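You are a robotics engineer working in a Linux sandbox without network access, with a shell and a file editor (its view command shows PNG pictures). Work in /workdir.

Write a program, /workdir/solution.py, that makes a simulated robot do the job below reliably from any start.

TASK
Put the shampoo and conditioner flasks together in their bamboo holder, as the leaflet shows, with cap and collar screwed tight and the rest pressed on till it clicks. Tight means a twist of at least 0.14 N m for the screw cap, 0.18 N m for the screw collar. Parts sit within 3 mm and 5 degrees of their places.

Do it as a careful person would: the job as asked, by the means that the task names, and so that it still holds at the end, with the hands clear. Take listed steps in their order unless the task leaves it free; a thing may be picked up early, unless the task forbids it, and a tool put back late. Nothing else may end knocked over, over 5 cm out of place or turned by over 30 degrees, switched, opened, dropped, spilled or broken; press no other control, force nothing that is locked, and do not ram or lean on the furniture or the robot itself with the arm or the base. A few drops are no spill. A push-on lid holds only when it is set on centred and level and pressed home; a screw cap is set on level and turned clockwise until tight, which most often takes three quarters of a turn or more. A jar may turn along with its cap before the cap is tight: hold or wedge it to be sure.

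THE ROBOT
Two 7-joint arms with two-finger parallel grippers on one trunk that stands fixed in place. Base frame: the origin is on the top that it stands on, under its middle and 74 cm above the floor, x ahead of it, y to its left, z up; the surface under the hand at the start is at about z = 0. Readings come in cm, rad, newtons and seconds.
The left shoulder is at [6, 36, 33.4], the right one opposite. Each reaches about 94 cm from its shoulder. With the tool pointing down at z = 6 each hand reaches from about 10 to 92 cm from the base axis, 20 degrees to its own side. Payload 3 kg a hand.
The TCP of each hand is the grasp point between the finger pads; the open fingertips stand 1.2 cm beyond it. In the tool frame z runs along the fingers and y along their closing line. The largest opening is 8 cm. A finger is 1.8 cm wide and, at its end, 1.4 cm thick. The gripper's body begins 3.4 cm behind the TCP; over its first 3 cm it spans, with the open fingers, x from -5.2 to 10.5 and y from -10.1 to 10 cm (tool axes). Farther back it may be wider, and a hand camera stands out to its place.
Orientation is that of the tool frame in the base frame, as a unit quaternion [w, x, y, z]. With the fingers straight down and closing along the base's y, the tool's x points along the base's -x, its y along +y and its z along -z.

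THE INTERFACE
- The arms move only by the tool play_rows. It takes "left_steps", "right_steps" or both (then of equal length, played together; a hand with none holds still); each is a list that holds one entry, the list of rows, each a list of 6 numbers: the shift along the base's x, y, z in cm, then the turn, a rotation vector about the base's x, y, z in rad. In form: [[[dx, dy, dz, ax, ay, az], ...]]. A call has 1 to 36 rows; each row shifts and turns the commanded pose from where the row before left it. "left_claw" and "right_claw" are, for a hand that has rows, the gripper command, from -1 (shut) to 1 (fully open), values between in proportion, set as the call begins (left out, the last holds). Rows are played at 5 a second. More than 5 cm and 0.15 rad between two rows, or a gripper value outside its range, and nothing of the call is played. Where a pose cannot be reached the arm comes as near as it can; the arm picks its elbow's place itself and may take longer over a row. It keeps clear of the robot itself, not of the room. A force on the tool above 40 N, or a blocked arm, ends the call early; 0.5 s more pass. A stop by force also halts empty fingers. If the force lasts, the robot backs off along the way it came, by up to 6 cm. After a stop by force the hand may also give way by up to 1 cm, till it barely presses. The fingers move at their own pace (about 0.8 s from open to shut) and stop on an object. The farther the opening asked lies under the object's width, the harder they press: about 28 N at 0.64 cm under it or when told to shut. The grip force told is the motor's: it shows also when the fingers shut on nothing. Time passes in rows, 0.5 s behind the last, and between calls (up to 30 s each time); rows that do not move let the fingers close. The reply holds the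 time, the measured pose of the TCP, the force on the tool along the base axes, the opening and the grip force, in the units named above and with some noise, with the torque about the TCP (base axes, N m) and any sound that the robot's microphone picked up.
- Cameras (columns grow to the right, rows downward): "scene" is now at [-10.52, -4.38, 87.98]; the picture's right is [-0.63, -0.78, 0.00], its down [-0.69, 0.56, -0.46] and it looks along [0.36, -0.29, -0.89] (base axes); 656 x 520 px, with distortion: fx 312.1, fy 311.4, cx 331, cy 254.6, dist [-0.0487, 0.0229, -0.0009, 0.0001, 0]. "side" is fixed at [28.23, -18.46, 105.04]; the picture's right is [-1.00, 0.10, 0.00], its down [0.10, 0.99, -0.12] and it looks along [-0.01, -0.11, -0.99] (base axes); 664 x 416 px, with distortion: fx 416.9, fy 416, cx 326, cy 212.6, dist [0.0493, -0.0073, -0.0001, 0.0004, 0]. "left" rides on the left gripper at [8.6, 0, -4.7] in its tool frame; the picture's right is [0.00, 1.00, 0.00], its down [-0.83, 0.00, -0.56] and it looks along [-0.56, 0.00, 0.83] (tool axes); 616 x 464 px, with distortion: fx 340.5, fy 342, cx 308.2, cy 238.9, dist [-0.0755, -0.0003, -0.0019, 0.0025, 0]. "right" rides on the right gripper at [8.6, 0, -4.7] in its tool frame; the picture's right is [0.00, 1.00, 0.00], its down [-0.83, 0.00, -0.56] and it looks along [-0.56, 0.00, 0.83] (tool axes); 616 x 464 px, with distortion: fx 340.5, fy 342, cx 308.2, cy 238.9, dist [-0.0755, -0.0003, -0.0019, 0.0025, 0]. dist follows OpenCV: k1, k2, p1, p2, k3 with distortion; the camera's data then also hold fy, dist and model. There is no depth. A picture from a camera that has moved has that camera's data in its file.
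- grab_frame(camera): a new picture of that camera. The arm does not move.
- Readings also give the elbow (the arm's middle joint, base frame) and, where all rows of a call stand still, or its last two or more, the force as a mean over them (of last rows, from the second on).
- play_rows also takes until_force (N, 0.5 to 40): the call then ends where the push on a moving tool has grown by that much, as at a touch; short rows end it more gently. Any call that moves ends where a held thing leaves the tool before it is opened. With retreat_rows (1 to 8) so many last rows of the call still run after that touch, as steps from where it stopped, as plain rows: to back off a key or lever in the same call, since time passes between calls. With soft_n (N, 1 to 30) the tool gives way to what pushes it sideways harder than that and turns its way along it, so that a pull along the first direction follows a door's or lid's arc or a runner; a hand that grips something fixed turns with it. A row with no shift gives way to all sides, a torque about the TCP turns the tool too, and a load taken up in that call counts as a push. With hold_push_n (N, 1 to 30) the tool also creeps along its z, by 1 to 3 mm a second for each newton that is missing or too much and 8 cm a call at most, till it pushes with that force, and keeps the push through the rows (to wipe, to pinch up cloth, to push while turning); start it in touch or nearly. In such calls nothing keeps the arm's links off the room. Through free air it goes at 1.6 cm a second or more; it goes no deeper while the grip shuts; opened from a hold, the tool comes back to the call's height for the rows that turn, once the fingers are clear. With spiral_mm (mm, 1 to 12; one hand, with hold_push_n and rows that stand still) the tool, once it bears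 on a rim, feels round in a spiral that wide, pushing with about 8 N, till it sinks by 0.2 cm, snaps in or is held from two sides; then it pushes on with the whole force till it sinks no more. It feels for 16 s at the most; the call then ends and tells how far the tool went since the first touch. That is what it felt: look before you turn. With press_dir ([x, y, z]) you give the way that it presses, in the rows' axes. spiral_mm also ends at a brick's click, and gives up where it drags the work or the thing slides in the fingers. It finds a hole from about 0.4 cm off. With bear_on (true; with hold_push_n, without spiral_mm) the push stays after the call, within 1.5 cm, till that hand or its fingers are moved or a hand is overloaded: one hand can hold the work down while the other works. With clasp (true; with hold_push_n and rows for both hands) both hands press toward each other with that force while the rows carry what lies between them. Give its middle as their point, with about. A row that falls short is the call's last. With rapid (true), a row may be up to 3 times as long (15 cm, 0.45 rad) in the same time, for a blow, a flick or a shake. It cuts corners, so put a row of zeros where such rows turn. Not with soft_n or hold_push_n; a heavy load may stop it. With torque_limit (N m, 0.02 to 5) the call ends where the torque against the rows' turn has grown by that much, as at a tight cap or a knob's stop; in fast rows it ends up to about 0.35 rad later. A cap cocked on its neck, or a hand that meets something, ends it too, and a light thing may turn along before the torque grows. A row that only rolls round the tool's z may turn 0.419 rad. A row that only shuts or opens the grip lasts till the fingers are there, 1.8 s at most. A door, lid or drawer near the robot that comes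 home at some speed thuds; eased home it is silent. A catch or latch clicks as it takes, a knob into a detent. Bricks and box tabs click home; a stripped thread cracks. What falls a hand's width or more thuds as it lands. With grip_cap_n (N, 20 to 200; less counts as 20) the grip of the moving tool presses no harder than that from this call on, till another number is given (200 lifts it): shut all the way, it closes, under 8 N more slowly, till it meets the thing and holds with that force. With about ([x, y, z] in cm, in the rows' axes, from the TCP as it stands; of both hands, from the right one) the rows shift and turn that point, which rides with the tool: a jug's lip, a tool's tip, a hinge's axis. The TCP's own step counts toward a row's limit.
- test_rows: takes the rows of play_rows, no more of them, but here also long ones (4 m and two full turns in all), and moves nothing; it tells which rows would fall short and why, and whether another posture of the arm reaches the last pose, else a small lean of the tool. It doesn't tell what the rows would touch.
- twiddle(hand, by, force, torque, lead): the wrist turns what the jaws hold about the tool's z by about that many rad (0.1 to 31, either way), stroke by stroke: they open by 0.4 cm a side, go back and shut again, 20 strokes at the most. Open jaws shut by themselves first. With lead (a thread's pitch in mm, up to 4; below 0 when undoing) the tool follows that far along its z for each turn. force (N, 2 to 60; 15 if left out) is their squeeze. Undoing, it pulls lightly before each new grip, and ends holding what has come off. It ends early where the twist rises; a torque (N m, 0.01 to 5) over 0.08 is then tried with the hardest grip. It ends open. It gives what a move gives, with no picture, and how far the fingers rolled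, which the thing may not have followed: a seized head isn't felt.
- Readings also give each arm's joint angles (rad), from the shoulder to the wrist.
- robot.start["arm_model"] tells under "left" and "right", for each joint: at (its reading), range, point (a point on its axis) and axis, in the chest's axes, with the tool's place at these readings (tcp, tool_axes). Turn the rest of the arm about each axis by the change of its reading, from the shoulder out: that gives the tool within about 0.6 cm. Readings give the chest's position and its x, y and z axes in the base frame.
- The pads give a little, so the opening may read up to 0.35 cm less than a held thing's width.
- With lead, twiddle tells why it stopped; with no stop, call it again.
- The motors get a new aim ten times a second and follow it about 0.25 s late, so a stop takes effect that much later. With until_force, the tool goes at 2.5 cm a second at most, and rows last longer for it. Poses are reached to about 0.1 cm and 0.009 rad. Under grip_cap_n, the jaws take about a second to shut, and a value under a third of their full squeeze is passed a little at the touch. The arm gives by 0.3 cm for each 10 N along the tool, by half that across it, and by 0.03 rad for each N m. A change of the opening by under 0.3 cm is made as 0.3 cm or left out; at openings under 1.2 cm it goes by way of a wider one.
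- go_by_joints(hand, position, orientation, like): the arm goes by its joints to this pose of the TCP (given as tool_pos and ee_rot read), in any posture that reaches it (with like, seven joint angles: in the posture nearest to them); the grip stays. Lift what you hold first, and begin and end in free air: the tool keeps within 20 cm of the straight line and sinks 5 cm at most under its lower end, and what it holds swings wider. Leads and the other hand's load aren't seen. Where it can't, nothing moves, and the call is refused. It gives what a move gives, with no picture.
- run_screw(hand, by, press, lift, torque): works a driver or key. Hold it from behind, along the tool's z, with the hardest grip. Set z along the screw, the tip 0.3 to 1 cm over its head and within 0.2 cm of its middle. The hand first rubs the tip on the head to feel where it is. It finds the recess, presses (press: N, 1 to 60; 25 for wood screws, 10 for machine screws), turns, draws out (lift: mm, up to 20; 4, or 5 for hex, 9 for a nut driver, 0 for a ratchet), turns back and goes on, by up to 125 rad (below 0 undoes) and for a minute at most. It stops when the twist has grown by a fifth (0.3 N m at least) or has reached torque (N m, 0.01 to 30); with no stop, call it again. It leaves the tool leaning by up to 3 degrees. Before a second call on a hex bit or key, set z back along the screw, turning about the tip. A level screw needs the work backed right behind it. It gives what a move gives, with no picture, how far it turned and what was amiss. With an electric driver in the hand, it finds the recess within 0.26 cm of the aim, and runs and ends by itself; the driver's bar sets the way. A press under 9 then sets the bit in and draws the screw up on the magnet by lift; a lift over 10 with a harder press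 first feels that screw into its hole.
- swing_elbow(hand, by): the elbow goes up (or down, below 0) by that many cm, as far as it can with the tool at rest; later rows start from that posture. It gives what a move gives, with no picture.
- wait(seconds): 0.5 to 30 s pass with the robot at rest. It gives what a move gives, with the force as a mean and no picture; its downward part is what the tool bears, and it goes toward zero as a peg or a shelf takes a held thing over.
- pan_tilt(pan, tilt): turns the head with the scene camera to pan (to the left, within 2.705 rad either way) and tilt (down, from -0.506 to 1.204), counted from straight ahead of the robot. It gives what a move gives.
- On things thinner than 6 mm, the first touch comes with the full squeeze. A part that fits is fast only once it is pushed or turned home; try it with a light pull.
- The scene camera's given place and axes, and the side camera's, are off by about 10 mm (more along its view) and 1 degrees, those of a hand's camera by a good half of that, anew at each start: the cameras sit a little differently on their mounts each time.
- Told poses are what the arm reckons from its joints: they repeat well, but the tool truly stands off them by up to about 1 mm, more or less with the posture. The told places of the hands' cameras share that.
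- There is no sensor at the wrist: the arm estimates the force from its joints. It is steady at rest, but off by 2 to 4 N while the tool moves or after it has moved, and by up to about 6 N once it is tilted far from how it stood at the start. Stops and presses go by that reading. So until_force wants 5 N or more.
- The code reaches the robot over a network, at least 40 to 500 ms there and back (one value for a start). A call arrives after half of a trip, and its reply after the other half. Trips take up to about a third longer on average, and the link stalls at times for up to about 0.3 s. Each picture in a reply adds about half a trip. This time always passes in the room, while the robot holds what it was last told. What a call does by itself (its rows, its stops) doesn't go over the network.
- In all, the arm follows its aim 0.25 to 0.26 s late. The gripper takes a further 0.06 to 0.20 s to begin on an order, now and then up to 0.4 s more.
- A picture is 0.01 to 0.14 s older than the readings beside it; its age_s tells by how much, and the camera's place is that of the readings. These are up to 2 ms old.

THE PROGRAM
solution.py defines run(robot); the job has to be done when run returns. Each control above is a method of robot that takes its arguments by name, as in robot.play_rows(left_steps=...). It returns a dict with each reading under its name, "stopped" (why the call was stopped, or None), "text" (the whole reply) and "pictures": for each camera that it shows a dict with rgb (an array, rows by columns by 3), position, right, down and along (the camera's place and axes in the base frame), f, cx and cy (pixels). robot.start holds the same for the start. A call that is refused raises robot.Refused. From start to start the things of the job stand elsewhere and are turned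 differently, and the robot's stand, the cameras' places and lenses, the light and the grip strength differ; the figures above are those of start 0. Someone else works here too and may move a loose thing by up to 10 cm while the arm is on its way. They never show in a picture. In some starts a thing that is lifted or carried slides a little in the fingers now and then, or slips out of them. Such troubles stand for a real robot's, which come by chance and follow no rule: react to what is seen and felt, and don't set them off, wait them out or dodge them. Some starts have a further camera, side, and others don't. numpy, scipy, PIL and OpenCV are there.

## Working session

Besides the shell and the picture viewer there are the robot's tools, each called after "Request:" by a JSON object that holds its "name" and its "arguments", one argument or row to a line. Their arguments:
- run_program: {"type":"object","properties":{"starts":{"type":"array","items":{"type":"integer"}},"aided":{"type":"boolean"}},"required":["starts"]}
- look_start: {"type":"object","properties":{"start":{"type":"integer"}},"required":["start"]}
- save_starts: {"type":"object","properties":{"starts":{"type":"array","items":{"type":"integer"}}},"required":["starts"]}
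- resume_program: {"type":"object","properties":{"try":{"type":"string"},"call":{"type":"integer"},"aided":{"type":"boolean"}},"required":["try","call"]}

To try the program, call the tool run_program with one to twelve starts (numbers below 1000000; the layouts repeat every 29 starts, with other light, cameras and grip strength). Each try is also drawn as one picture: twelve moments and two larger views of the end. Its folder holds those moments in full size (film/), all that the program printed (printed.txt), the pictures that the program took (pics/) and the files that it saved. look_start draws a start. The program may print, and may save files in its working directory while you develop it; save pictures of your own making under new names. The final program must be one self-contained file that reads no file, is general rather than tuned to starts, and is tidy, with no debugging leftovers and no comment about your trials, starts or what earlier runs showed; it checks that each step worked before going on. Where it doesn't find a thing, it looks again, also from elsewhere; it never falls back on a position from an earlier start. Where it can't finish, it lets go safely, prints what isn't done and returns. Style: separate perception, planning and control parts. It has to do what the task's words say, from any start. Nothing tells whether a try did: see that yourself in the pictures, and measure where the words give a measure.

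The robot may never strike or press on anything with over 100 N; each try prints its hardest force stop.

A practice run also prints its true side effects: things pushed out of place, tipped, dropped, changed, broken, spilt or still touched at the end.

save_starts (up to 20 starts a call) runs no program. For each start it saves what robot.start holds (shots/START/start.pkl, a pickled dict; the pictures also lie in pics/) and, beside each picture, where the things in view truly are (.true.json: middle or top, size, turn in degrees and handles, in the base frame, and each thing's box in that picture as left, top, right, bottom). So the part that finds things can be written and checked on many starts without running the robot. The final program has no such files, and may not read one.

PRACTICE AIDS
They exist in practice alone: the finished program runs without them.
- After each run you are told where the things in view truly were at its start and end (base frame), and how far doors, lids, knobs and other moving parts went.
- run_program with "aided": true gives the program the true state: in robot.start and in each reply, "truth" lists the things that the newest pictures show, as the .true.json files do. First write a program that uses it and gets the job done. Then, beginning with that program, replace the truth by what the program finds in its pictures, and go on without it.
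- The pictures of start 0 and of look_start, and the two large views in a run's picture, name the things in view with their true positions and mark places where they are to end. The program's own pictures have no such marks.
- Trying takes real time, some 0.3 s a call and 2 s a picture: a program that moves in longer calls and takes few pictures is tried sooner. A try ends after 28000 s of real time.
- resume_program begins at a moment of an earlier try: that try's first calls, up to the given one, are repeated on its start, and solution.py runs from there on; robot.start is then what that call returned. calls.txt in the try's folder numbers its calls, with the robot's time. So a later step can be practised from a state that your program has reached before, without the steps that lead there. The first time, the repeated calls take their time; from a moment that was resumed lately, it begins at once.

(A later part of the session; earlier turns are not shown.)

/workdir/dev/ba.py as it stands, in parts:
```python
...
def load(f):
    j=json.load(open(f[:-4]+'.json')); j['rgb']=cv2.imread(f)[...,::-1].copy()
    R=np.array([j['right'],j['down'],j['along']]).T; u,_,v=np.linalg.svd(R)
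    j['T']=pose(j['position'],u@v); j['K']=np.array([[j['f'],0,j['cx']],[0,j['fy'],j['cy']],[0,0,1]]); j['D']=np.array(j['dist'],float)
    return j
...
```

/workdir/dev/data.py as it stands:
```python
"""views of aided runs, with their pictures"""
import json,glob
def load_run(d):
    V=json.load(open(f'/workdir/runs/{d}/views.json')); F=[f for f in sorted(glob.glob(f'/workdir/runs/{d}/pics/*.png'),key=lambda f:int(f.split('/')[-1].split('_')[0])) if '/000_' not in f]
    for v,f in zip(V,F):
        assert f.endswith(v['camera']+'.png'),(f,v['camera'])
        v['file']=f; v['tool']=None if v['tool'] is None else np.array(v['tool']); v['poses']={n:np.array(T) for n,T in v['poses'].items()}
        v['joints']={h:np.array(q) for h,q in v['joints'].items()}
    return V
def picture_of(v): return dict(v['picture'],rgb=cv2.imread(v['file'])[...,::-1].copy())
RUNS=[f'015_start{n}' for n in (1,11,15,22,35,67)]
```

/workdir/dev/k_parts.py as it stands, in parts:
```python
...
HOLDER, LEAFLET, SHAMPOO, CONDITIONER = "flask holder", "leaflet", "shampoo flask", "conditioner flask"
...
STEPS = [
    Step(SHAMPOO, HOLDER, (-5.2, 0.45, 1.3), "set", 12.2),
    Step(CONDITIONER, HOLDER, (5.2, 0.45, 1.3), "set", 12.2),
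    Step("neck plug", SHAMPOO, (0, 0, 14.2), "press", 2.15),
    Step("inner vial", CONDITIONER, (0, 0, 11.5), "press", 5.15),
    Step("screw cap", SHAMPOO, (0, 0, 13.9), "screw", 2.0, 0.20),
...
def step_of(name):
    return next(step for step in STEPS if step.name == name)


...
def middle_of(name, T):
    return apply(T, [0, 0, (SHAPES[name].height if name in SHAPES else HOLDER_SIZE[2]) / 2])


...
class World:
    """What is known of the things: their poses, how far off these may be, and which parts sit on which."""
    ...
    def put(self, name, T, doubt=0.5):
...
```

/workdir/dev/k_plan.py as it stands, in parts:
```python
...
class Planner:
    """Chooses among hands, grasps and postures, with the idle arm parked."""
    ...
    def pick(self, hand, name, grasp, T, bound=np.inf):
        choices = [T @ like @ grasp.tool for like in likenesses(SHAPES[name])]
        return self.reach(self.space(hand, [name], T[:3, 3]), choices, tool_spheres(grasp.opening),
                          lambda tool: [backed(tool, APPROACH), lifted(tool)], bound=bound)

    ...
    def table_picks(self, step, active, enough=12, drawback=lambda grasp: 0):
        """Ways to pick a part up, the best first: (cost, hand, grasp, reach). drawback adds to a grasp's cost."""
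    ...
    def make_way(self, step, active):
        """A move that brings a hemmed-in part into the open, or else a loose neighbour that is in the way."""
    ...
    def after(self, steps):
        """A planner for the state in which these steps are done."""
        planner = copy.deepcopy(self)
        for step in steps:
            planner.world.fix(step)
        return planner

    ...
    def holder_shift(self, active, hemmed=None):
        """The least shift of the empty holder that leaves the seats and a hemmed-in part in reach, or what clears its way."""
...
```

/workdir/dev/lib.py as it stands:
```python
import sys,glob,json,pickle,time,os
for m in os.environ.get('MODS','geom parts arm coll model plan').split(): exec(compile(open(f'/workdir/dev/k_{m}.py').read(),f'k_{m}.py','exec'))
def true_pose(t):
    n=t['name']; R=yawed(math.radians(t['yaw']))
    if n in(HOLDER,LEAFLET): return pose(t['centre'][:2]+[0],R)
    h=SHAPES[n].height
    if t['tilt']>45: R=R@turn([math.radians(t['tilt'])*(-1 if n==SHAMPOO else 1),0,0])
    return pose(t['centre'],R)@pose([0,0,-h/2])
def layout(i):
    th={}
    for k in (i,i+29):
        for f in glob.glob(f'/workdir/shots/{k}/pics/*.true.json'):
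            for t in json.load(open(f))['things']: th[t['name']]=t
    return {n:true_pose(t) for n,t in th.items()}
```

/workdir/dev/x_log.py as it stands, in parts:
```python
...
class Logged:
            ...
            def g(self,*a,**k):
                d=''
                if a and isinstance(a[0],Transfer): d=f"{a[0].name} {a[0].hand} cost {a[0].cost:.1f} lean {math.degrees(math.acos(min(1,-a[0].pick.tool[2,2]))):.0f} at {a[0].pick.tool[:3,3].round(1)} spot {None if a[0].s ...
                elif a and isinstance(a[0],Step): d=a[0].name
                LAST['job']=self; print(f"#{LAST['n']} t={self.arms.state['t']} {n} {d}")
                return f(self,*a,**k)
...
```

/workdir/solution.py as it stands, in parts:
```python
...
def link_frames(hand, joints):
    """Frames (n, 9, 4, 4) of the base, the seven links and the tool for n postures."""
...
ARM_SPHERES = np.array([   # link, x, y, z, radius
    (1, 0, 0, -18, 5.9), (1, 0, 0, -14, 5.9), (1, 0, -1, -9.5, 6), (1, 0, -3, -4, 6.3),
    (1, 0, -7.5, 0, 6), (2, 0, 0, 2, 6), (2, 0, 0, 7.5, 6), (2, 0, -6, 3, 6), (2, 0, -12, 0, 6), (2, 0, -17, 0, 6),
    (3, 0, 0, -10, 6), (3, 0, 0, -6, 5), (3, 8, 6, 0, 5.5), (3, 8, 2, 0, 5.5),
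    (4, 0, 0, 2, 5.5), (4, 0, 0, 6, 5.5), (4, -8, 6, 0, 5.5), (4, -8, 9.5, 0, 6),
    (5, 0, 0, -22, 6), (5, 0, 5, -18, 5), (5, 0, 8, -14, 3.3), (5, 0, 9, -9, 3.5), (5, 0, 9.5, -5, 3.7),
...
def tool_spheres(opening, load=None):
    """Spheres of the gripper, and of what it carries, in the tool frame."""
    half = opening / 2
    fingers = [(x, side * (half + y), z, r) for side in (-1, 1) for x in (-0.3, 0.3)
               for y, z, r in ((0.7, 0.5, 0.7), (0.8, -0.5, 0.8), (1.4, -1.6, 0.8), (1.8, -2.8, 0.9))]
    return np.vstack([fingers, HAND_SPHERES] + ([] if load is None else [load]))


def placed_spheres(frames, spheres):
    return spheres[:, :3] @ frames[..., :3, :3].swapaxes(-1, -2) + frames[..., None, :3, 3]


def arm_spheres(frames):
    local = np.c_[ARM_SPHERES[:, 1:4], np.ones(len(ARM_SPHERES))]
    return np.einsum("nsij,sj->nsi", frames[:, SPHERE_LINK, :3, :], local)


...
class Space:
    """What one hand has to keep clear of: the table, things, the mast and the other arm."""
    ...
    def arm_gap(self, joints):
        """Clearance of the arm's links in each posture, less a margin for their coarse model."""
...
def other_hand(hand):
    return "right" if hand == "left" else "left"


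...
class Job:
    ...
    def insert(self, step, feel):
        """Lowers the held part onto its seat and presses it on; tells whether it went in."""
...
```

```bash
cd /workdir; python3 - <<'E'
import json,numpy as np
c=json.load(open('runs/017_start22/calls.json'))
np.set_printoptions(precision=2,suppress=True,linewidth=200)
for i,(n,k,r) in enumerate(c):
    if n=='go_by_joints' and (i>=14 and i<46 or i>61):
        print(i,k['hand'],np.array(k['like']),np.array(k['position']), r if isinstance(r,str) else (np.array(r[k['hand']+'_joint angles']), r['stopped']))
print(c[20][2]['left_joint angles'] if not isinstance(c[20][2],str) else '')
E
```

```text
15 right [ 1.03  0.27  0.19  1.9  -0.06  0.97 -0.33] [28.   21.37 26.08] (array([ 1.03,  0.27,  0.19,  1.91, -0.06,  0.97, -0.33]), None)
17 right [ 1.1   0.12  0.35  2.26 -0.06  0.76 -1.65] [12.28 16.79 21.08] (array([ 1.07,  0.13,  0.38,  2.26, -0.06,  0.76, -1.65]), None)
19 right [1.28 0.15 0.12 2.19 0.63 1.01 0.99] [ 7.48 16.79 22.44] (array([1.27, 0.15, 0.12, 2.19, 0.64, 1.01, 0.99]), None)
21 right [ 1.27  0.01 -0.07  2.06  0.55  1.01  1.05] [20.64 19.71 35.43] (array([1.16, 0.01, 0.04, 2.06, 0.56, 1.01, 1.06]), None)
22 right [ 1.16  0.76 -0.16  0.75  0.21  0.82 -0.03] [45.93 40.84 54.11] it found no way there; nothing moved
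23 right [ 1.16  0.38 -0.06  1.4   0.38  0.91  0.51] [36.3  33.53 45.15] (array([ 1.15,  0.39, -0.05,  1.4 ,  0.38,  0.92,  0.52]), None)
24 right [ 1.16  0.76 -0.16  0.75  0.21  0.82 -0.03] [45.93 40.84 54.11] it found no way there; nothing moved
25 right [ 1.15  0.57 -0.1   1.07  0.29  0.87  0.24] [42.38 37.83 49.67] (array([ 1.12,  0.57, -0.05,  1.07,  0.25,  0.87,  0.26]), None)
26 right [ 1.16  0.76 -0.16  0.75  0.21  0.82 -0.03] [45.93 40.84 54.11] (array([ 1.11,  0.76, -0.06,  0.74,  0.12,  0.82, -0.  ]), None)
27 right [ 1.18  0.88  0.06  1.14  0.05  0.88 -0.39] [32.82 40.59 19.54] it found no way there; nothing moved
28 right [ 1.15  0.82  0.    0.94  0.09  0.85 -0.19] [40.63 42.79 36.26] (array([ 1.14,  0.82,  0.01,  0.95,  0.07,  0.85, -0.19]), None)
29 right [ 1.18  0.88  0.06  1.14  0.05  0.88 -0.39] [32.82 40.59 19.54] it found no way there; nothing moved
30 right [ 1.16  0.85  0.04  1.05  0.06  0.86 -0.29] [36.92 42.21 27.69] (array([ 1.16,  0.85,  0.05,  1.05,  0.04,  0.86, -0.28]), None)
31 right [ 1.18  0.88  0.06  1.14  0.05  0.88 -0.39] [32.82 40.59 19.54] it found no way there; nothing moved
32 right [ 1.17  0.87  0.05  1.1   0.05  0.87 -0.33] [34.93 41.52 23.6 ] (array([ 1.16,  0.86,  0.07,  1.1 ,  0.03,  0.87, -0.33]), None)
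33 right [ 1.18  0.88  0.06  1.14  0.05  0.88 -0.39] [32.82 40.59 19.54] it found no way there; nothing moved
34 right [ 1.18  0.88  0.06  1.14  0.05  0.88 -0.39] [32.82 40.59 19.54] it found no way there; nothing moved
35 right [ 1.17  0.87  0.06  1.12  0.04  0.87 -0.36] [33.81 41.11 21.56] it found no way there; nothing moved
36 right [ 1.17  0.87  0.07  1.11  0.04  0.87 -0.34] [34.3  41.35 22.59] (array([ 1.16,  0.86,  0.07,  1.13,  0.03,  0.86, -0.34]), None)
37 right [ 1.17  0.87  0.06  1.12  0.04  0.87 -0.36] [33.81 41.11 21.56] it found no way there; nothing moved
38 right [ 1.17  0.87  0.07  1.12  0.04  0.87 -0.35] [34.01 41.22 22.08] (array([ 1.16,  0.87,  0.08,  1.12,  0.03,  0.87, -0.34]), None)
39 right [ 1.17  0.87  0.06  1.12  0.04  0.87 -0.36] [33.81 41.11 21.56] it found no way there; nothing moved
40 right [ 1.18  0.88  0.06  1.14  0.05  0.88 -0.39] [32.82 40.59 19.54] it found no way there; nothing moved
41 right [ 1.17  0.88  0.07  1.13  0.04  0.87 -0.36] [33.42 40.9  20.77] it found no way there; nothing moved
42 right [ 1.17  0.87  0.07  1.13  0.04  0.87 -0.35] [33.72 41.05 21.39] it found no way there; nothing moved
43 right [ 1.16  0.87  0.07  1.13  0.03  0.87 -0.35] [33.87 41.12 21.71] (array([ 1.16,  0.87,  0.08,  1.13,  0.03,  0.87, -0.35]), None)
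44 right [ 1.17  0.87  0.07  1.13  0.04  0.87 -0.35] [33.72 41.05 21.39] it found no way there; nothing moved
45 right [ 1.18  0.88  0.06  1.14  0.05  0.88 -0.39] [32.82 40.59 19.54] it found no way there; nothing moved
62 right [ 1.17  0.88  0.07  1.13  0.04  0.87 -0.37] [33.3  40.88 20.55] it found no way there; nothing moved
63 right [ 1.17  0.88  0.07  1.13  0.03  0.87 -0.36] [33.54 41.02 21.06] it found no way there; nothing moved
64 right [ 1.17  0.87  0.07  1.13  0.03  0.87 -0.35] [33.65 41.09 21.31] it found no way there; nothing moved
65 right [ 1.   -0.6   0.    2.2   0.    1.45 -0.8 ] [26.67 -3.82 51.45] (array([ 1.  , -0.6 ,  0.  ,  2.2 ,  0.  ,  1.45, -0.79]), None)Traceback (most recent call last):
  File "<stdin>", line 7, in <module>
KeyError: 'left_joint angles'
```

```bash
cd /workdir; grep -v "^  #" runs/017_start102/printed.txt | grep -v "sight\|held\|rise" | head -70; grep -c REFUSED runs/01[5-7]*/printed.txt
```

```text
#0 t=0.0 survey 
   v0 found leaflet [51.   6.2  2.1] tilt 0 err [-2.   1.6] yaw 0.1
   v1 found flask holder [ 22.7 -13.5   2.1] tilt 0 err [-1.79  0.95  0.  ] tilt 0 yaw 0
#6 t=11.4 calibrate 
#6 t=11.4 look_at 
   v2 found shampoo flask [25.3  1.7  7.5] tilt 0 err [-0.19  0.69 -0.09] tilt 0 yaw -1
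   v2 found conditioner flask [ 44.9 -32.3   7.5] tilt 0 err [-0.42  0.69 -0.09] tilt 0 yaw -1
   v2 found tall flask top [ 42.3 -15.3   2.1] tilt 90 err [-0.3   0.7  -0.02] tilt -0 yaw -1
   v2 found oval compartment [ 10.7 -22.6   2.1] tilt 90 err [-0.33  0.97 -0.  ] tilt -0 yaw -2
   v2 found short flask top [ 20.4 -24.7   1.2] tilt 180 err [-0.26  1.15  0.01] tilt 180 yaw 0 BAD
   v2 found inner vial [35.2 -6.1  2.3] tilt 0 err [-0.25  0.69 -0.08] tilt 0 yaw 0
   v2 found screw collar [ 18.  -38.2   0.8] tilt 0 err [-0.42  1.04 -0.05] tilt 0 yaw 0
   v2 found neck plug [20.1  9.1  0.8] tilt 0 err [-0.16  0.74 -0.06] tilt 0 yaw 0
#8 t=14.2 look_at 
#10 t=25.5 look_at 
   v4 found screw cap [18.7 13.6  1.1] tilt 0 err [-0.39 -0.62 -0.06] tilt 0 yaw 0
#12 t=33.3 look_at 
#12 t=33.3 look_at 
   v4 leaflet refined err [0.  0.3] yaw -0.5
   mount left [ 0.293  0.325  0.23  -0.004  0.01  -0.003] holder err [ 0.01 -0.02  0.  ] tilt 0 yaw -0
#14 t=37.9 look_at 
#16 t=50.2 look_at 
   v7 found nozzle insert [ 62.4 -31.2   1. ] tilt 0 err [ 0.07 -0.05 -0.03] tilt 0 yaw 0
#18 t=55.1 look_at 
#20 t=61.0 carry_out short flask top left cost 1.9 lean 0 at [ 20.8 -25.9   1.7] spot [ 54.  -22.    2.4]
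   v9 MOVED short flask top by [-0.1  0.1 -2.4 -2.  -2.5 -0. ] err [0.03 0.02 0.01] tilt 0 yaw -1
shampoo flask: things have moved about the short flask top
#25 t=76.5 carry_out short flask top left cost 1.3 lean 0 at [ 20.7 -25.8   1.7] spot [ 54. -22.   0.]
#35 t=95.1 put_down 
#46 t=113.5 carry_out shampoo flask left cost 0.9 lean 20 at [25.5  1.  12.2] spot None
#55 t=131.4 fit shampoo flask
#64 t=145.5 confirm shampoo flask
#65 t=145.5 carry_out conditioner flask left cost 0.6 lean 0 at [ 45.3 -33.1  12.2] spot None
#75 t=160.2 fit conditioner flask
#88 t=182.3 confirm conditioner flask
#89 t=182.3 carry_out neck plug left cost 4.9 lean 0 at [20.3  8.4  2.1] spot None
#99 t=198.5 fit neck plug
#113 t=224.4 confirm neck plug
#114 t=224.4 carry_out inner vial left cost 0.2 lean 0 at [35.5 -6.8  5.2] spot None
#123 t=236.7 fit inner vial
#133 t=255.9 confirm inner vial
#134 t=255.9 press_again inner vial
#145 t=272.2 carry_out screw cap left cost 2.2 lean 0 at [19.1 14.2  2. ] spot None
#154 t=287.9 fit screw cap
#181 t=408.1 confirm screw cap
#182 t=408.1 carry_out nozzle insert right cost 4.5 lean 15 at [ 62.7 -31.1   1.7] spot [34. -4.  0.]
#185 t=421.3 calibrate 
#185 t=421.3 look_at 
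#187 t=423.6 look_at 
#189 t=428.9 look_at 
#191 t=431.0 look_at 
   mount right [ 0.523 -0.155 -0.192 -0.003  0.    -0.003] holder err [0.04 0.01 0.  ] tilt 0 yaw -0
#193 t=433.3 carry_out nozzle insert right cost 3.3 lean 15 at [ 62.7 -31.1   1.7] spot [34. -4.  0.]
#203 t=457.1 put_down 
#214 t=473.4 carry_out nozzle insert left cost 1.4 lean 0 at [34.  -4.   2.1] spot None
#226 t=496.8 fit nozzle insert
#243 t=521.3 confirm nozzle insert
#244 t=521.3 carry_out screw collar left cost 5.9 lean 27 at [ 18.9 -39.1   1.7] spot [28. -0.  0.]
#255 t=538.3 put_down 
#270 t=563.5 carry_out screw collar left cost 0.4 lean 0 at [27.9  0.   1.6] spot None
#280 t=578.6 fit screw collar
#306 t=677.8 confirm screw collar
Stopped: there is no way to bring the oval compartment to its seat.
#307 t=677.8 withdraw 
Not done: oval compartment, tall flask top, short flask top
cpu 104 robot time 704.4 views 60 calls 308
runs/015_start1/printed.txt:0
runs/015_start11/printed.txt:0
runs/015_start15/printed.txt:0
runs/015_start22/printed.txt:1
runs/015_start35/printed.txt:0
runs/015_start67/printed.txt:0
runs/016_start11/printed.txt:0
runs/016_start35/printed.txt:0
runs/017_start102/printed.txt:0
runs/017_start103/printed.txt:0
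runs/017_start105/printed.txt:4
runs/017_start11/printed.txt:1
runs/017_start15/printed.txt:0
runs/017_start22/printed.txt:34
```

```bash
cd /workdir; cat > /tmp/ref.py <<'E'
import json,glob,sys,numpy as np
sys.path.insert(0,'/workdir')
import solution as S
np.set_printoptions(precision=2,suppress=True,linewidth=200)
rows=[]
for f in sorted(glob.glob('runs/01[3-7]_*/calls.json')):
    c=json.load(open(f)); st={}
    for i,(n,k,r) in enumerate(c):
        if n=='go_by_joints' and st:
            h=k['hand']; o=S.other_hand(h)
            q=np.array(k['like']); q0=np.array(st[h+'_joint angles'])
            sp=S.Space(h,[],np.array(st[o+'_joint angles'])); sp0=S.Space(h,[],None)
            way=np.linspace(q0,q,20)
            fr=S.link_frames(h,way); cen=S.arm_spheres(fr); 
            tool=S.tool_spheres(8); mov=np.concatenate([cen[:,~S.TRUNK],S.placed_spheres(fr[:,8],tool)],1); rad=np.r_[S.ARM_SPHERES[~S.TRUNK,4],tool[:,3]]
            d=(np.linalg.norm(mov[:,:,None]-sp.other[:,:3],axis=-1)-rad[:,None]-sp.other[:,3]).min((1,2))
            rows.append((f[5:-11],i,isinstance(r,str),d[-1],d.min(),sp0.arm_gap(way).min(),sp.arm_gap(way)[-1],r if isinstance(r,str) else ''))
        if isinstance(r,dict) and 'left_joint angles' in r: st=r
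for r in rows:
    if r[2] and not (r[0]=='017_start22' and r[1]>34): print('REF',r[0],r[1],np.array(r[3:7]),r[7][:60])
ok=sorted([r for r in rows if not r[2]],key=lambda r:r[3])
for r in ok[:25]: print('ok ',r[0],r[1],np.array(r[3:7]))
E
python3 /tmp/ref.py
```

```text
REF 015_start22 327 [38.86 27.38  7.28  7.28] it found no way there; nothing moved
REF 017_start105 19 [ 1.63  1.63 12.4   0.33] it found no way there; nothing moved
REF 017_start105 21 [ 1.63  1.63 12.4   0.33] it found no way there; nothing moved
REF 017_start105 23 [ 1.63  1.63 12.4   0.33] it found no way there; nothing moved
REF 017_start105 25 [ 1.63  1.63 12.4   0.33] it found no way there; nothing moved
REF 017_start11 267 [19.02 16.75 11.01 15.29] it found no way there; nothing moved
REF 017_start22 22 [ 9.97  6.63 12.32  8.67] it found no way there; nothing moved
REF 017_start22 24 [ 9.95  9.12 12.37  8.65] it found no way there; nothing moved
REF 017_start22 27 [1.74 1.74 9.63 0.44] it found no way there; nothing moved
REF 017_start22 29 [1.74 1.74 9.63 0.44] it found no way there; nothing moved
REF 017_start22 31 [1.73 1.73 9.63 0.43] it found no way there; nothing moved
REF 017_start22 33 [1.73 1.73 9.63 0.43] it found no way there; nothing moved
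REF 017_start22 34 [1.73 1.73 9.63 0.43] it found no way there; nothing moved
ok  015_start35 265 [1.78 1.78 7.54 0.48]
ok  015_start67 68 [1.84 1.84 8.36 0.54]
ok  016_start35 335 [1.9  1.9  7.61 0.6 ]
ok  017_start105 24 [ 2.06  2.06 12.77  0.84]
ok  015_start11 17 [2.19 2.19 9.08 0.89]
ok  015_start22 295 [2.4  2.31 9.05 0.97]
ok  015_start11 149 [ 2.4   2.4  13.78  1.19]
ok  015_start11 358 [2.69 2.67 5.89 1.39]
ok  015_start11 226 [2.75 2.12 8.07 1.43]
ok  017_start15 23 [2.79 2.79 6.06 1.49]
ok  017_start102 24 [2.82 2.82 6.18 1.52]
ok  017_start105 113 [2.86 2.86 6.7  1.56]
ok  017_start22 43 [ 2.88  2.88 10.09  1.58]
ok  015_start15 17 [2.92 2.92 6.14 1.62]
ok  015_start11 140 [ 2.97  2.89 10.56  1.76]
ok  017_start105 22 [ 3.    3.   13.14  1.7 ]
ok  017_start22 38 [ 3.    3.   10.06  1.7 ]
ok  017_start102 27 [3.19 3.06 6.16 1.89]
ok  017_start22 36 [ 3.19  3.19 10.08  1.89]
ok  017_start11 455 [3.29 3.29 4.92 1.99]
ok  017_start105 11 [3.3  3.3  9.09 2.  ]
ok  015_start22 300 [ 3.35  3.35 16.4   2.05]
ok  017_start11 17 [ 3.39  3.39 12.72  2.09]
ok  016_start11 17 [ 3.39  3.39 12.71  2.09]
ok  015_start22 53 [ 3.54  2.77 14.53  2.35]
```

View /workdir/runs/017_start102/film.png

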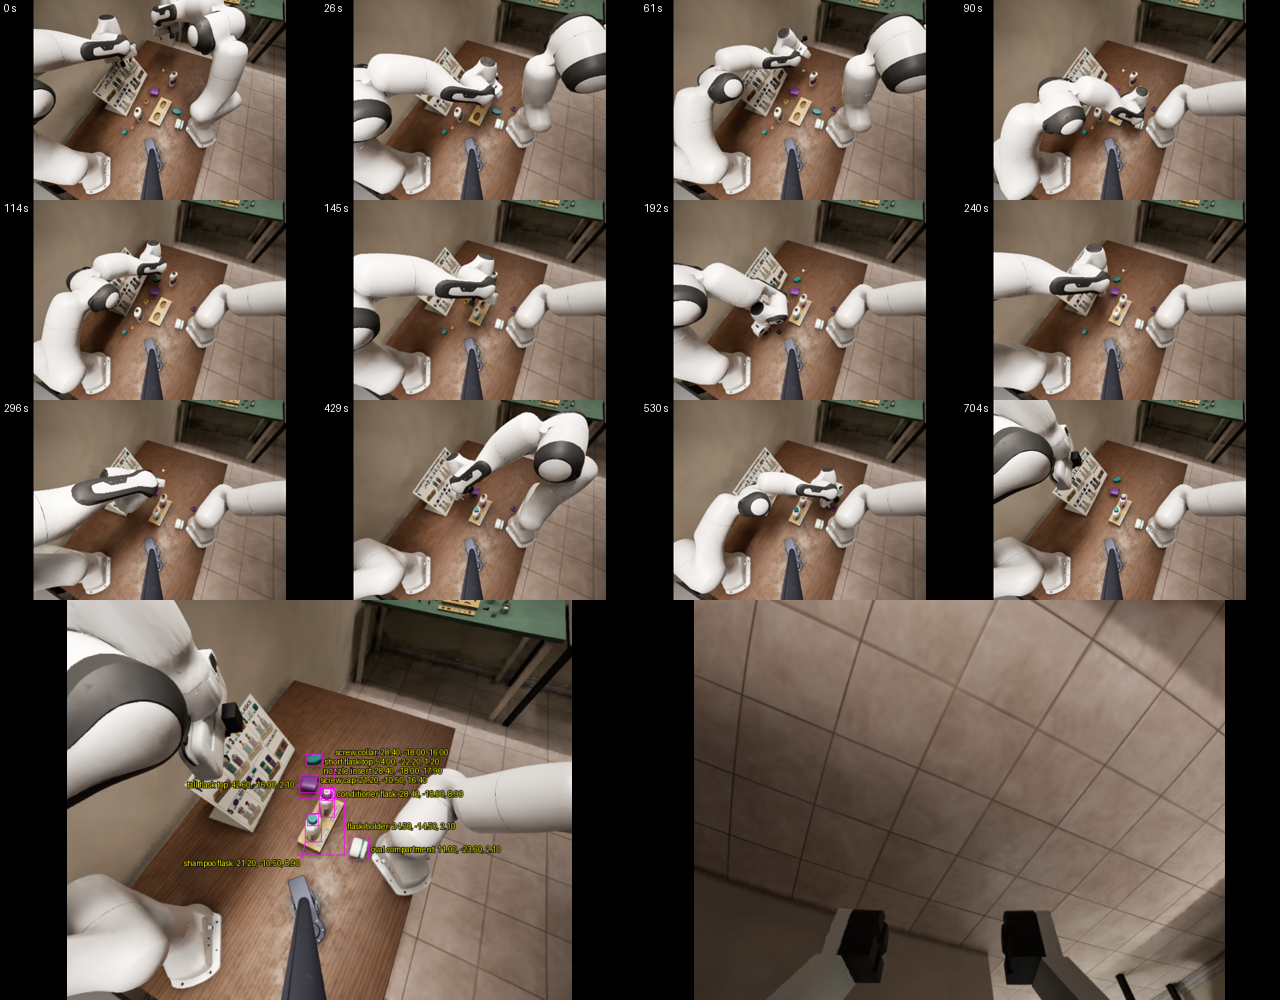

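```bash
cd /workdir; grep -v "^  #" runs/017_start15/printed.txt | grep "carry_out\|slipped\|Stopped\|moved"; cat dev/k_parts.py | sed -n 95,190p; cat dev/vis.py
```

```text
#20 t=64.8 carry_out short flask top left cost 1.4 lean 0 at [ 20.6 -25.8   1.7] spot [ 54. -22.   0.]
#41 t=105.3 carry_out shampoo flask left cost 0.9 lean 20 at [25.4  1.  12.2] spot None
#60 t=135.4 carry_out conditioner flask left cost 0.6 lean 0 at [ 45.2 -33.1  12.2] spot None
#82 t=167.3 carry_out neck plug left cost 4.9 lean 0 at [20.2  8.3  2.1] spot None
#111 t=213.6 carry_out inner vial left cost 0.2 lean 0 at [35.4 -6.8  5.2] spot None
inner vial: the inner vial slipped out of the fingers
#126 t=234.3 carry_out inner vial left cost 9.1 lean 27 at [27.7  6.2  2. ] spot [34. -6.  0.]
#152 t=278.8 carry_out inner vial left cost 0.2 lean 0 at [34.1 -6.8  5.2] spot None
#200 t=348.6 carry_out screw cap left cost 2.2 lean 0 at [19.  14.2  2. ] spot None
#240 t=467.5 carry_out nozzle insert right cost 4.6 lean 15 at [ 62.5 -31.    1.7] spot [34. -6.  0.]
#251 t=493.4 carry_out nozzle insert right cost 3.3 lean 15 at [ 62.5 -31.    1.7] spot [34. -4.  0.]
#265 t=522.0 carry_out nozzle insert right cost 3.4 lean 15 at [ 70.6 -25.1   1.7] spot [34. -4.  0.]
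nozzle insert: the nozzle insert slipped out of the fingers
#280 t=545.9 carry_out nozzle insert right cost 3.4 lean 15 at [ 71.1 -23.8   1.7] spot [34. -4.  0.]
#306 t=585.6 carry_out nozzle insert left cost 1.4 lean 0 at [34.  -3.9  2.1] spot None
#337 t=630.2 carry_out screw collar left cost 5.9 lean 27 at [ 18.9 -39.1   1.7] spot [34. -6.  0.]
#363 t=672.1 carry_out screw collar left cost 0.4 lean 0 at [33.7 -6.   1.6] spot None
#389 t=768.1 carry_out oval compartment left cost 19.9 lean 12 at [ 11.4 -22.5   2.7] spot [18.7  5.4  2.1]
#418 t=823.3 carry_out oval compartment right cost 11.9 lean 25 at [17.9  8.3  2.1] spot None
#453 t=881.3 carry_out tall flask top right cost 8.2 lean 15 at [ 42.7 -15.6   2.7] spot [ 42. -12.   0.]
#475 t=921.8 carry_out tall flask top left cost 1.5 lean 0 at [ 42.1 -12.3   4.2] spot None
tall flask top: the tall flask top slipped out of the fingers
#493 t=952.4 carry_out tall flask top left cost 0.3 lean 0 at [ 42.  -12.3   4.2] spot None
#516 t=989.0 carry_out short flask top left cost 0.4 lean 0 at [ 54.  -22.    1.7] spot None
# base and seat: where the part ends; grip: height of the TCP on it; twist: torque to screw it with
Step = namedtuple("Step", "name base seat fixing grip twist", defaults=(None,))
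STEPS = [
    Step(SHAMPOO, HOLDER, (-5.2, 0.45, 1.3), "set", 12.2),
    Step(CONDITIONER, HOLDER, (5.2, 0.45, 1.3), "set", 12.2),
    Step("neck plug", SHAMPOO, (0, 0, 14.2), "press", 2.15),
    Step("inner vial", CONDITIONER, (0, 0, 11.5), "press", 5.15),
    Step("screw cap", SHAMPOO, (0, 0, 13.9), "screw", 2.0, 0.20),
    Step("nozzle insert", CONDITIONER, (0, 0, 15.6), "press", 2.1),
    Step("screw collar", CONDITIONER, (0, 0, 13.9), "screw", 1.6, 0.25),
    Step("oval compartment", SHAMPOO, (0, 0, 12.75), "press", 2.8),
    Step("tall flask top", CONDITIONER, (0, 0, 12.75), "press", 4.2),
    Step("short flask top", SHAMPOO, (0, 0, 16.8), "press", 1.7),
]


def step_of(name):
    return next(step for step in STEPS if step.name == name)


def likenesses(shape):
    """The turns about its axis after which a part looks the same."""
    return [pose(rotation=yawed(a)) for a in (np.arange(24) * PI / 12 if shape.round else (0, PI))]


def nearest_likeness(shape, T, wanted):
    """Pose T of a part, turned about its axis to the likeness nearest to the wanted pose."""
    R = T[:3, :3].T @ wanted[:3, :3]
    angle = math.atan2(R[1, 0] - R[0, 1], R[0, 0] + R[1, 1])
    return T @ pose(rotation=yawed(angle if shape.round else PI * round(angle / PI)))


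def middle_of(name, T):
    return apply(T, [0, 0, (SHAPES[name].height if name in SHAPES else HOLDER_SIZE[2]) / 2])


def apart(name, A, B):
    """How far a thing's points lie apart, roughly, between two of its poses."""
    A = nearest_likeness(SHAPES[name], A, B) if name in SHAPES else A
    return np.linalg.norm(middle_of(name, A) - middle_of(name, B)) + 3 * np.linalg.norm(pose_gap(A, B)[3:])


class World:
    """What is known of the things: their poses, how far off these may be, and which parts sit on which."""

    def __init__(self):
        self.poses, self.doubts, self.bases, self.lost, self.table_marks = {}, {}, {}, set(), []
        self.unsure = set()     # things that have been seen from one place only

    def carried_by(self, name):
        """The parts that move along with a thing."""
        on_it = [part for part, base in self.bases.items() if base == name]
        return on_it + [upper for part in on_it for upper in self.carried_by(part)]

    def put(self, name, T, doubt=0.5):
        if name in self.poses:
            change = T @ inverse(self.poses[name])
            for part in self.carried_by(name):
                self.poses[part] = change @ self.poses[part]
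        self.poses[name], self.doubts[name] = T, doubt
        self.lost.discard(name)
        self.table_marks.append(T[:2, 3])

    def fix(self, step):
        """Notes that a step's part now sits on its base."""
        self.poses[step.name], self.doubts[step.name] = self.seat(step), self.doubts[step.base]
        self.bases[step.name] = step.base

    def lose(self, name, near=None):
        """Notes that a thing is no longer where it was; near is a pose to search from."""
        self.lost.add(name)
        self.bases.pop(name, None)
        self.unsure.discard(name)
        if near is not None:
            self.poses[name] = pose(near[:3, 3] * [1, 1, 0])

    def missing(self, held=None):
        names = [HOLDER, LEAFLET] + [step.name for step in STEPS]
        return [name for name in names if name != held and (name in self.lost or name not in self.poses)]

    def loose(self):
        """The steps whose parts lie at known places on the table."""
        return [step for step in STEPS if step.name in self.poses and step.name not in self.bases]

    def seat(self, step):
        return self.poses[step.base] @ pose(step.seat)

    def stack(self, step):
        """The things that a step's part is put into or over."""
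        return [HOLDER] if step.base == HOLDER else [step.base] + self.carried_by(step.base)

    def free_height(self, step):
        """How far above its seat a part is clear of them."""
        tops = [2 * middle_of(name, self.poses[name])[2] - self.poses[name][2, 3]
                for name in self.stack(step) if name != step.name]
        return max(tops) - self.seat(step)[2, 3]
import os; os.environ.setdefault('OMP_NUM_THREADS','1'); os.environ.setdefault('MODS','geom parts arm coll model view fit see eyes plan')
exec(open('/workdir/dev/lib.py').read()); exec(open('/workdir/dev/data.py').read())
sys.path.insert(0,'/workdir/dev'); from mont import mont
np.set_printoptions(suppress=True,linewidth=170,precision=3)
TINT=np.array([(255,255,255),(255,255,0),(255,0,255),(0,140,255),(0,255,255),(120,220,220),(0,60,120),(128,128,128),(0,255,0)])
def overlay(view,poses,s=1,gamma=.7,sides=False,box=None,text=''):
    im=(255*(view.image[...,::-1]/255)**gamma).astype(np.uint8); im=cv2.resize(im,None,fx=s,fy=s,interpolation=cv2.INTER_CUBIC)
    b=cv2.resize(view.fingers,None,fx=s,fy=s,interpolation=cv2.INTER_NEAREST); im[cv2.Canny(b*255,1,1)>0]=(0,0,255)
    for n,T in poses.items():
        o=view.outline({n:T},poses)
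        for p,nn,l,c in zip(o.pixels,o.normals,o.lengths,o.colours):
            t=np.array([nn[1],-nn[0]])*l*.25; P=lambda q:tuple((((q+.5)*s-.5)*16).astype(int).tolist())
            cv2.line(im,P(p-t),P(p+t),(0,255,0),1,cv2.LINE_AA,4)
            if sides:
                for k,sg in((0,-2),(1,2)):
                    if c[k]>=0: cv2.circle(im,P(p+sg*nn),12,TINT[c[k]].tolist(),-1,8,4)
    if box is not None: im=im[box[1]*s:box[3]*s,box[0]*s:box[2]*s].copy()
    cv2.putText(im,text,(4,16),0,.5,(0,255,255),1)
    return im
CASTS={}
def make_view(v,M=np.eye(4)):
    w=View(v['camera'],picture_of(v),v['joints'],v['tool'],v['opening'],M); c=w.cast(); L=CASTS.setdefault((v['file'].split('/')[-3],v['camera']),[])
    if c is not None: L.append(c)
    w.classify(np.median(L,0) if L else np.zeros(3)); return w
def classmap(w): return np.clip(w.odds[...,:7]@np.array([(255,255,255),(255,255,0),(255,0,255),(0,100,255),(0,255,255),(0,160,0),(60,20,20)]),0,255).astype(np.uint8)
def shot(n,cam='scene'):
    s=pickle.load(open(f'/workdir/shots/{n}/start.pkl','rb')); w=View(cam,s['pictures'][cam],{h:np.array(s[h+'_joint angles']) for h in HANDS},None,None); c=w.cast(); w.classify(c); return w
def truth_poses(v):
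    """poses by the truth; None where the axis is unknown"""
    P={}
    for n,t in v['truth'].items():
        if n not in MODELS: continue
        if n==v['held']: T=v['poses'][n]; P[n]=shifted(T,np.array(t['centre'])-middle_of(n,T))
        elif n in SHAPES and t['tilt']>8 and (SHAPES[n].round or abs(t['tilt']-90)>5): continue
        else:
            P[n]=true_pose(t)
            if t['tilt']<3 and P[n][2,3]<.2: P[n][2,3]=0
    return P
```

```bash
cd /workdir; cat dev/data.py | head -40; cat dev/lib.py; cat dev/fake.py; cat dev/fakeall.sh; cat dev/x_eyes.py
```

```text
"""views of aided runs, with their pictures"""
import json,glob
def load_run(d):
    V=json.load(open(f'/workdir/runs/{d}/views.json')); F=[f for f in sorted(glob.glob(f'/workdir/runs/{d}/pics/*.png'),key=lambda f:int(f.split('/')[-1].split('_')[0])) if '/000_' not in f]
    for v,f in zip(V,F):
        assert f.endswith(v['camera']+'.png'),(f,v['camera'])
        v['file']=f; v['tool']=None if v['tool'] is None else np.array(v['tool']); v['poses']={n:np.array(T) for n,T in v['poses'].items()}
        v['joints']={h:np.array(q) for h,q in v['joints'].items()}
    return V
def picture_of(v): return dict(v['picture'],rgb=cv2.imread(v['file'])[...,::-1].copy())
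RUNS=[f'015_start{n}' for n in (1,11,15,22,35,67)]
import sys,glob,json,pickle,time,os
for m in os.environ.get('MODS','geom parts arm coll model plan').split(): exec(compile(open(f'/workdir/dev/k_{m}.py').read(),f'k_{m}.py','exec'))
def true_pose(t):
    n=t['name']; R=yawed(math.radians(t['yaw']))
    if n in(HOLDER,LEAFLET): return pose(t['centre'][:2]+[0],R)
    h=SHAPES[n].height
    if t['tilt']>45: R=R@turn([math.radians(t['tilt'])*(-1 if n==SHAMPOO else 1),0,0])
    return pose(t['centre'],R)@pose([0,0,-h/2])
def layout(i):
    th={}
    for k in (i,i+29):
        for f in glob.glob(f'/workdir/shots/{k}/pics/*.true.json'):
            for t in json.load(open(f))['things']: th[t['name']]=t
    return {n:true_pose(t) for n,t in th.items()}
"""Kinematic stand-in for the robot: catches planning errors before a real try."""
import sys,json,pickle,glob,os
os.system('true')
D='/workdir/dev/'
exec(''.join(open(D+f+'.py').read() for f in 'k_geom k_parts k_arm k_coll k_model k_plan x_eyes k_arms k_job x_log'.split()))
src=open(D+'lib.py').read(); exec(src[src.index('def true_pose'):])
class Fake:
    offline=True
    class Refused(Exception): pass
    def __init__(s,n):
        s.start=pickle.load(open(f'/workdir/shots/{n}/start.pkl','rb')); s.s=dict(s.start); s.s['text']=''; s.P=layout(n); s.held=None; s.on={}
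        if os.environ.get('TUMBLE'):
            rg=np.random.default_rng(n+int(os.environ['TUMBLE']))
            for k in rg.permutation(10)[:3]:
                m=STEPS[k].name; sh=SHAPES[m]; r=sh.rests[1+rg.integers(len(sh.rests)-1)] if k>1 else sh.rests[1]
                for _ in range(50):
                    T=pose(middle_of(m,s.P[m])*[1,1,0],yawed(rg.uniform(0,7)))@r.pose; pts=apply(T,sh.hull)
                    if min(so.distance(pts).min() for so in [x for o,X in s.P.items() if o!=m for x in solids_of(o,X)]+CAMERA_MAST+ARM_FEET)>.3: s.P[m]=T; print('TUMBLED',m,round(math.degrees(r.tilt))); break
        s.q={h:np.array(s.s[h+'_joint angles']) for h in HANDS}; s.scene=s.start['pictures']['scene']
        for h in HANDS: s.set(h,s.q[h])
    def set(s,h,q):
        s.q[h]=np.array(q); T=tool_at(h,q); s.s[h+'_joint angles']=list(q); s.s[h+'_tool_pos']=T[:3,3].round(2).tolist(); s.s[h+'_ee_rot']=np.roll(Rotation.from_matrix(T[:3,:3]).as_quat(),1).tolist()
        if s.held and s.held[0]==h: s.P[s.held[1]]=T@s.held[2]
    def out(s,dt,**k): s.s['t']=round(s.s['t']+dt,1); return dict(s.s,**k)
    def go_by_joints(s,hand,like,**k): d=abs(s.q[hand]-like).max(); s.set(hand,like); return s.out(1.2+d*1.2)
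    def play_rows(s,**k):
        text=''; stopped=None
        for h in HANDS:
            if h+'_steps' not in k: continue
            rows=k[h+'_steps'][0]; assert len(rows)<=36; T=tool_at(h,s.q[h])
            for r in rows:
                assert np.linalg.norm(r[:3])<=5 and np.linalg.norm(r[3:])<=.15,r
                T=stepped(T,np.array(r))
            if 'until_force' in k and k['until_force']<=7: T=shifted(T,(.3 if k['until_force']==6 else .5)*UP); stopped='force'
            if 'hold_push_n' in k and k['hold_push_n']>20: text='heard: snap'
            w=[s.q[h]]; X=tool_at(h,s.q[h])
            for r in rows[:-1]:
                X=stepped(X,np.array(r)); w=w if w is None else follow(h,w[-1],X)
            w=w if w is None else follow(h,w[-1],T)
            if w is None: print('FAKE: short',T[:3,3].round(1),s.q[h].round(2)); stopped='short'; continue
            s.set(h,w[-1])
            if h+'_claw' in k:
                o=(k[h+'_claw']+1)*4; assert 0<=o<=8
                if o==0:
                    d,n=min((min(float(so.distance(T[:3,3]+.4*T[:3,2])) for so in solids_of(n,X)),n) for n,X in s.P.items())
                    if d<.5: s.held=(h,n,inverse(T)@s.P[n]); o=2.2 if n==HOLDER else min(SHAPES[n].width,SHAPES[n].height)
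                else:
                    if s.held and s.held[1]!=HOLDER:
                        m=s.held[1]; X=s.P[m]; sh=SHAPES[m]
                        if apply(X,sh.hull)[:,2].min()<1:
                            r=sh.rest_for(X); R=X[:3,:3]; side=unit(R[2,:2]) if sh.round else np.array([0,math.copysign(1,R[2,1])])
                            up=R@np.r_[math.sin(r.tilt)*side,math.cos(r.tilt)]; f=math.acos(min(1,up[2]))
                            s.P[m]=pose(middle_of(m,X)*[1,1,0])@sh.grounded(turn(f*unit(np.cross(up,UP)))@R)
                            if f>.05 or r.tilt>0: print(f'FELL {math.degrees(f):.0f}->{math.degrees(r.tilt):.0f}')
                    s.held=None
                s.s[h+'_opening']=o
        return s.out(.8+.2*len(rows),text=text,stopped=stopped)
    def twiddle(s,**k): return s.out(25,stopped='the twist at the wrist rose to the torque asked for')
    def grab_frame(s,camera):
        p=s.scene
        if camera!='scene':
            C=tool_at(camera,s.q[camera])@pose(CAMERA_PLACE,np.c_[[0,1,0],unit([-.83,0,-.56]),CAMERA_SIGHT]); p=dict(position=C[:3,3],right=C[:3,0],down=C[:3,1],along=C[:3,2])
        C=pose(p['position'],np.c_[p['right'],p['down'],p['along']]); tr=[]; s.s['t']+=.5
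        for n,T in s.P.items():
            m=middle_of(n,T); x=apply(inverse(C),m)
            if x[2]>0 and abs(x[0]/x[2])<1 and abs(x[1]/x[2])<.8: tr.append(dict(name=n,T=T,centre=m,tilt=round(math.degrees(tilt_of(T))),yaw=0,foot_top_z=0))
        return dict(pictures={camera:p},truth=tr,text='')
if __name__=='__main__':
    for a in sys.argv[1:]: print('=====',a); LAST['n']=0; run(Fake(int(a)))
export OMP_NUM_THREADS=1; cd /workdir
(python3 dev/fake.py $(seq 0 2 28) > /tmp/f1.txt 2>&1 &  python3 dev/fake.py $(seq 1 2 27) > /tmp/f2.txt 2>&1; wait)
cat /tmp/f1.txt /tmp/f2.txt | grep -v -E "^   |^  #|^#|^Both" | cut -c1-150 | uniq -c | awk '{if ($2=="=====") printf "\n%s:", $3; else {if ($1==1) $1=""; printf " %s;", $0}}'; echo


import pickle
class View:
    def coverage(s,P): return 1.0*(np.linalg.norm(P-s.spot,axis=1)<20)
class Eyes:
    """truth-based stand-in"""
    def __init__(s,world): s.world=world; s.mounts={}; s.log=[]
    def forget(s,n): s.world.lose(n)
    def view(s,camera,picture,joints,tool,opening):
        v=View(); v.camera=camera; t=LAST['reply'].get('truth') or []; t=t['things'] if isinstance(t,dict) else t
        v.truth={a['name']:a for a in t}; v.joints=joints; v.opening=opening
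        p,a=np.array(picture['position']),np.array(picture['along']); v.spot=p-a*p[2]/a[2]
        C=pose(p,np.c_[picture['right'],picture['down'],picture['along']])
        v.tool=None if camera=='scene' else LAST['job'].arms.tool(camera)
        v.rec=dict(camera=camera,picture=picture,joints=joints,opening=opening,tool=v.tool,truth=v.truth,poses=dict(s.world.poses),bases=dict(s.world.bases),held=LAST['job'].held,asked=[],call=LAST['n'])
        s.log.append(v.rec); return v
    def true(s,t,like=None):
        if 'T' in t: return t['T'].copy() if like is None else nearest_likeness(SHAPES[t['name']],t['T'],like)
        n=t['name']; R=yawed(math.radians(t['yaw']))
        if n in(HOLDER,LEAFLET): return pose(t['centre'][:2]+[0],R)
        if t['tilt']>45: R=R@turn([math.radians(t['tilt'])*(-1 if n==SHAMPOO else 1),0,0])
        T=pose(t['centre'],R)@pose([0,0,-SHAPES[n].height/2])
        if t['tilt']<3 and T[2,3]<.2: T[2,3]=0
        return T if like is None else nearest_likeness(SHAPES[n],T,like)
    def discover(s,v,names):
        v.rec['asked'].append(('discover',list(names)))
        found=[n for n in names if n in v.truth]
        for n in found: s.world.put(n,s.true(v.truth[n]))
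        return found
    def review(s,v,subject=None,held=None,strict=False):
        v.rec['asked'].append(('review',subject)); moved=[]
        for n,t in v.truth.items():
            if n==held or (n in s.world.bases and n!=subject): continue
            if n in s.world.missing(): s.world.put(n,s.true(t)); continue
            old=s.world.poses[n]; T=s.true(t,old if n in SHAPES else None); g=pose_gap(old,T)
            if np.linalg.norm(g[:3])>1.5 and n!=subject: moved.append(n); print('MOVED',n,g.round(1))
            if n==subject or n in moved: s.world.put(n,T)
        if subject and subject not in v.truth: print('   subject not in truth',subject)
        return moved
    def calibrate(s,views):
        views[-1].rec['asked'].append(('calibrate',[v.rec['call'] for v in views])); s.mounts[views[0].camera]=np.eye(4); return True
    def locate_held(s,v,name):
        v.rec['asked'].append(('held',name))
        if name not in v.truth: return None
        T=s.world.poses[name]; d=np.array(v.truth[name]['centre'])-middle_of(name,T); print('   in hand',name,(v.tool[:3,:3].T@d).round(2),v.truth[name]['tilt'],round(math.degrees(tilt_of(T))))
        return shifted(T,d)
    def rise_on_seat(s,v,step):
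        v.rec['asked'].append(('rise',step.name))
        if step.name not in v.truth: return None
        t=v.truth[step.name]; d=s.true(t)[:3,3]-s.world.seat(step)[:3,3]; print('   on seat',step.name,d.round(2),t['tilt'],t['yaw'],t['foot_top_z'])
        return None if np.linalg.norm(d[:2])>1 else d[2]
```

```bash
cd /workdir; cat > dev/t_state.py <<'E'
exec(open('/workdir/dev/lib.py').read()); exec(open('/workdir/dev/data.py').read())
np.set_printoptions(suppress=True,linewidth=170,precision=2)
def state(run,i):
    v=json.load(open(f'/workdir/runs/{run}/views.json'))[i]; w=World()
    for n,T in v['poses'].items(): w.put(n,np.array(T),v['doubts'][n])
    w.bases=dict(v['bases']); w.lost=set(v['lost']); return Planner(w)
def show(m): return None if not m else (m.name,m.hand,round(m.cost,1),m.pick.tool[:3,3],round(math.degrees(math.acos(-m.pick.tool[2,2]))),None if m.spot is None else m.spot[:3,3],m.dragged)
E
cat > /tmp/s.py <<'E'
exec(open('/workdir/dev/t_state.py').read())
st=step_of('oval compartment')
for run,i in (('017_start102',12),('017_start102',59),('017_start15',12),('017_start15',70)):
    p=state(run,i); print(run,i,list(p.world.bases),middle_of(st.name,p.world.poses[st.name]),p.world.poses[HOLDER][:3,3])
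    for lab,q in (('now',p),('after',p.after(STEPS[:STEPS.index(st)]))):
        pk=q.table_picks(st,'left',4); print('  ',lab,[(round(c,1),h,round(g.cost,1),round(math.degrees(math.acos(-r.tool[2,2])))) for c,h,g,r in pk])
    if i<20: print('  ',show(p.make_way(st,'left')),show(p.holder_shift('left',st)))
E
OMP_NUM_THREADS=1 python3 /tmp/s.py
```

```text
017_start102 12 [] [ 10.97 -23.58   2.1 ] [ 24.51 -14.52   0.  ]
   now [(np.float64(4.6), 'left', np.float64(2.2), 48), (np.float64(5.2), 'left', np.float64(2.3), 54), (np.float64(8.4), 'right', np.float64(2.2), 48), (np.float64(8.7), 'right', np.float64(2.3), 54)]
   after [(np.float64(5.4), 'left', np.float64(3.6), 12), (np.float64(13.3), 'right', np.float64(3.6), 12)]
   ('oval compartment', 'right', np.float64(9.7), array([ 11.42, -23.18,   2.7 ]), 48, array([11.01, 10.51,  2.1 ]), False) ('flask holder', 'left', np.float64(0.2), array([ 24.84, -14.21,   3.4 ]), 0, array([ 28.51, -14.52,   0.  ]), True)
017_start102 59 ['shampoo flask', 'conditioner flask', 'neck plug', 'inner vial', 'screw cap', 'nozzle insert', 'screw collar'] [ 10.97 -23.58   2.1 ] [ 24.49 -14.57   0.  ]
   now []
   after [(np.float64(5.4), 'left', np.float64(3.6), 12), (np.float64(13.3), 'right', np.float64(3.6), 12)]
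017_start15 12 [] [ 10.84 -23.64   2.1 ] [ 24.37 -14.49   0.  ]
   now [(np.float64(5.2), 'left', np.float64(2.3), 54), (np.float64(5.5), 'left', np.float64(3.3), 48), (np.float64(8.7), 'right', np.float64(2.3), 54), (np.float64(10.5), 'right', np.float64(3.3), 48)]
   after [(np.float64(5.4), 'left', np.float64(3.6), 12), (np.float64(13.8), 'right', np.float64(3.6), 12)]
   ('oval compartment', 'right', np.float64(10.0), array([ 10.81, -23.68,   2.94]), 54, array([11.36, 10.35,  2.1 ]), False) ('flask holder', 'left', np.float64(0.2), array([ 24.69, -14.18,   3.4 ]), 0, array([ 28.37, -14.49,   0.  ]), True)
017_start15 70 ['shampoo flask', 'conditioner flask', 'neck plug', 'inner vial', 'screw cap', 'nozzle insert'] [ 10.84 -23.64   2.1 ] [ 24.33 -14.54   0.  ]
   now []
   after [(np.float64(5.4), 'left', np.float64(3.6), 12), (np.float64(13.8), 'right', np.float64(3.6), 12)]
```

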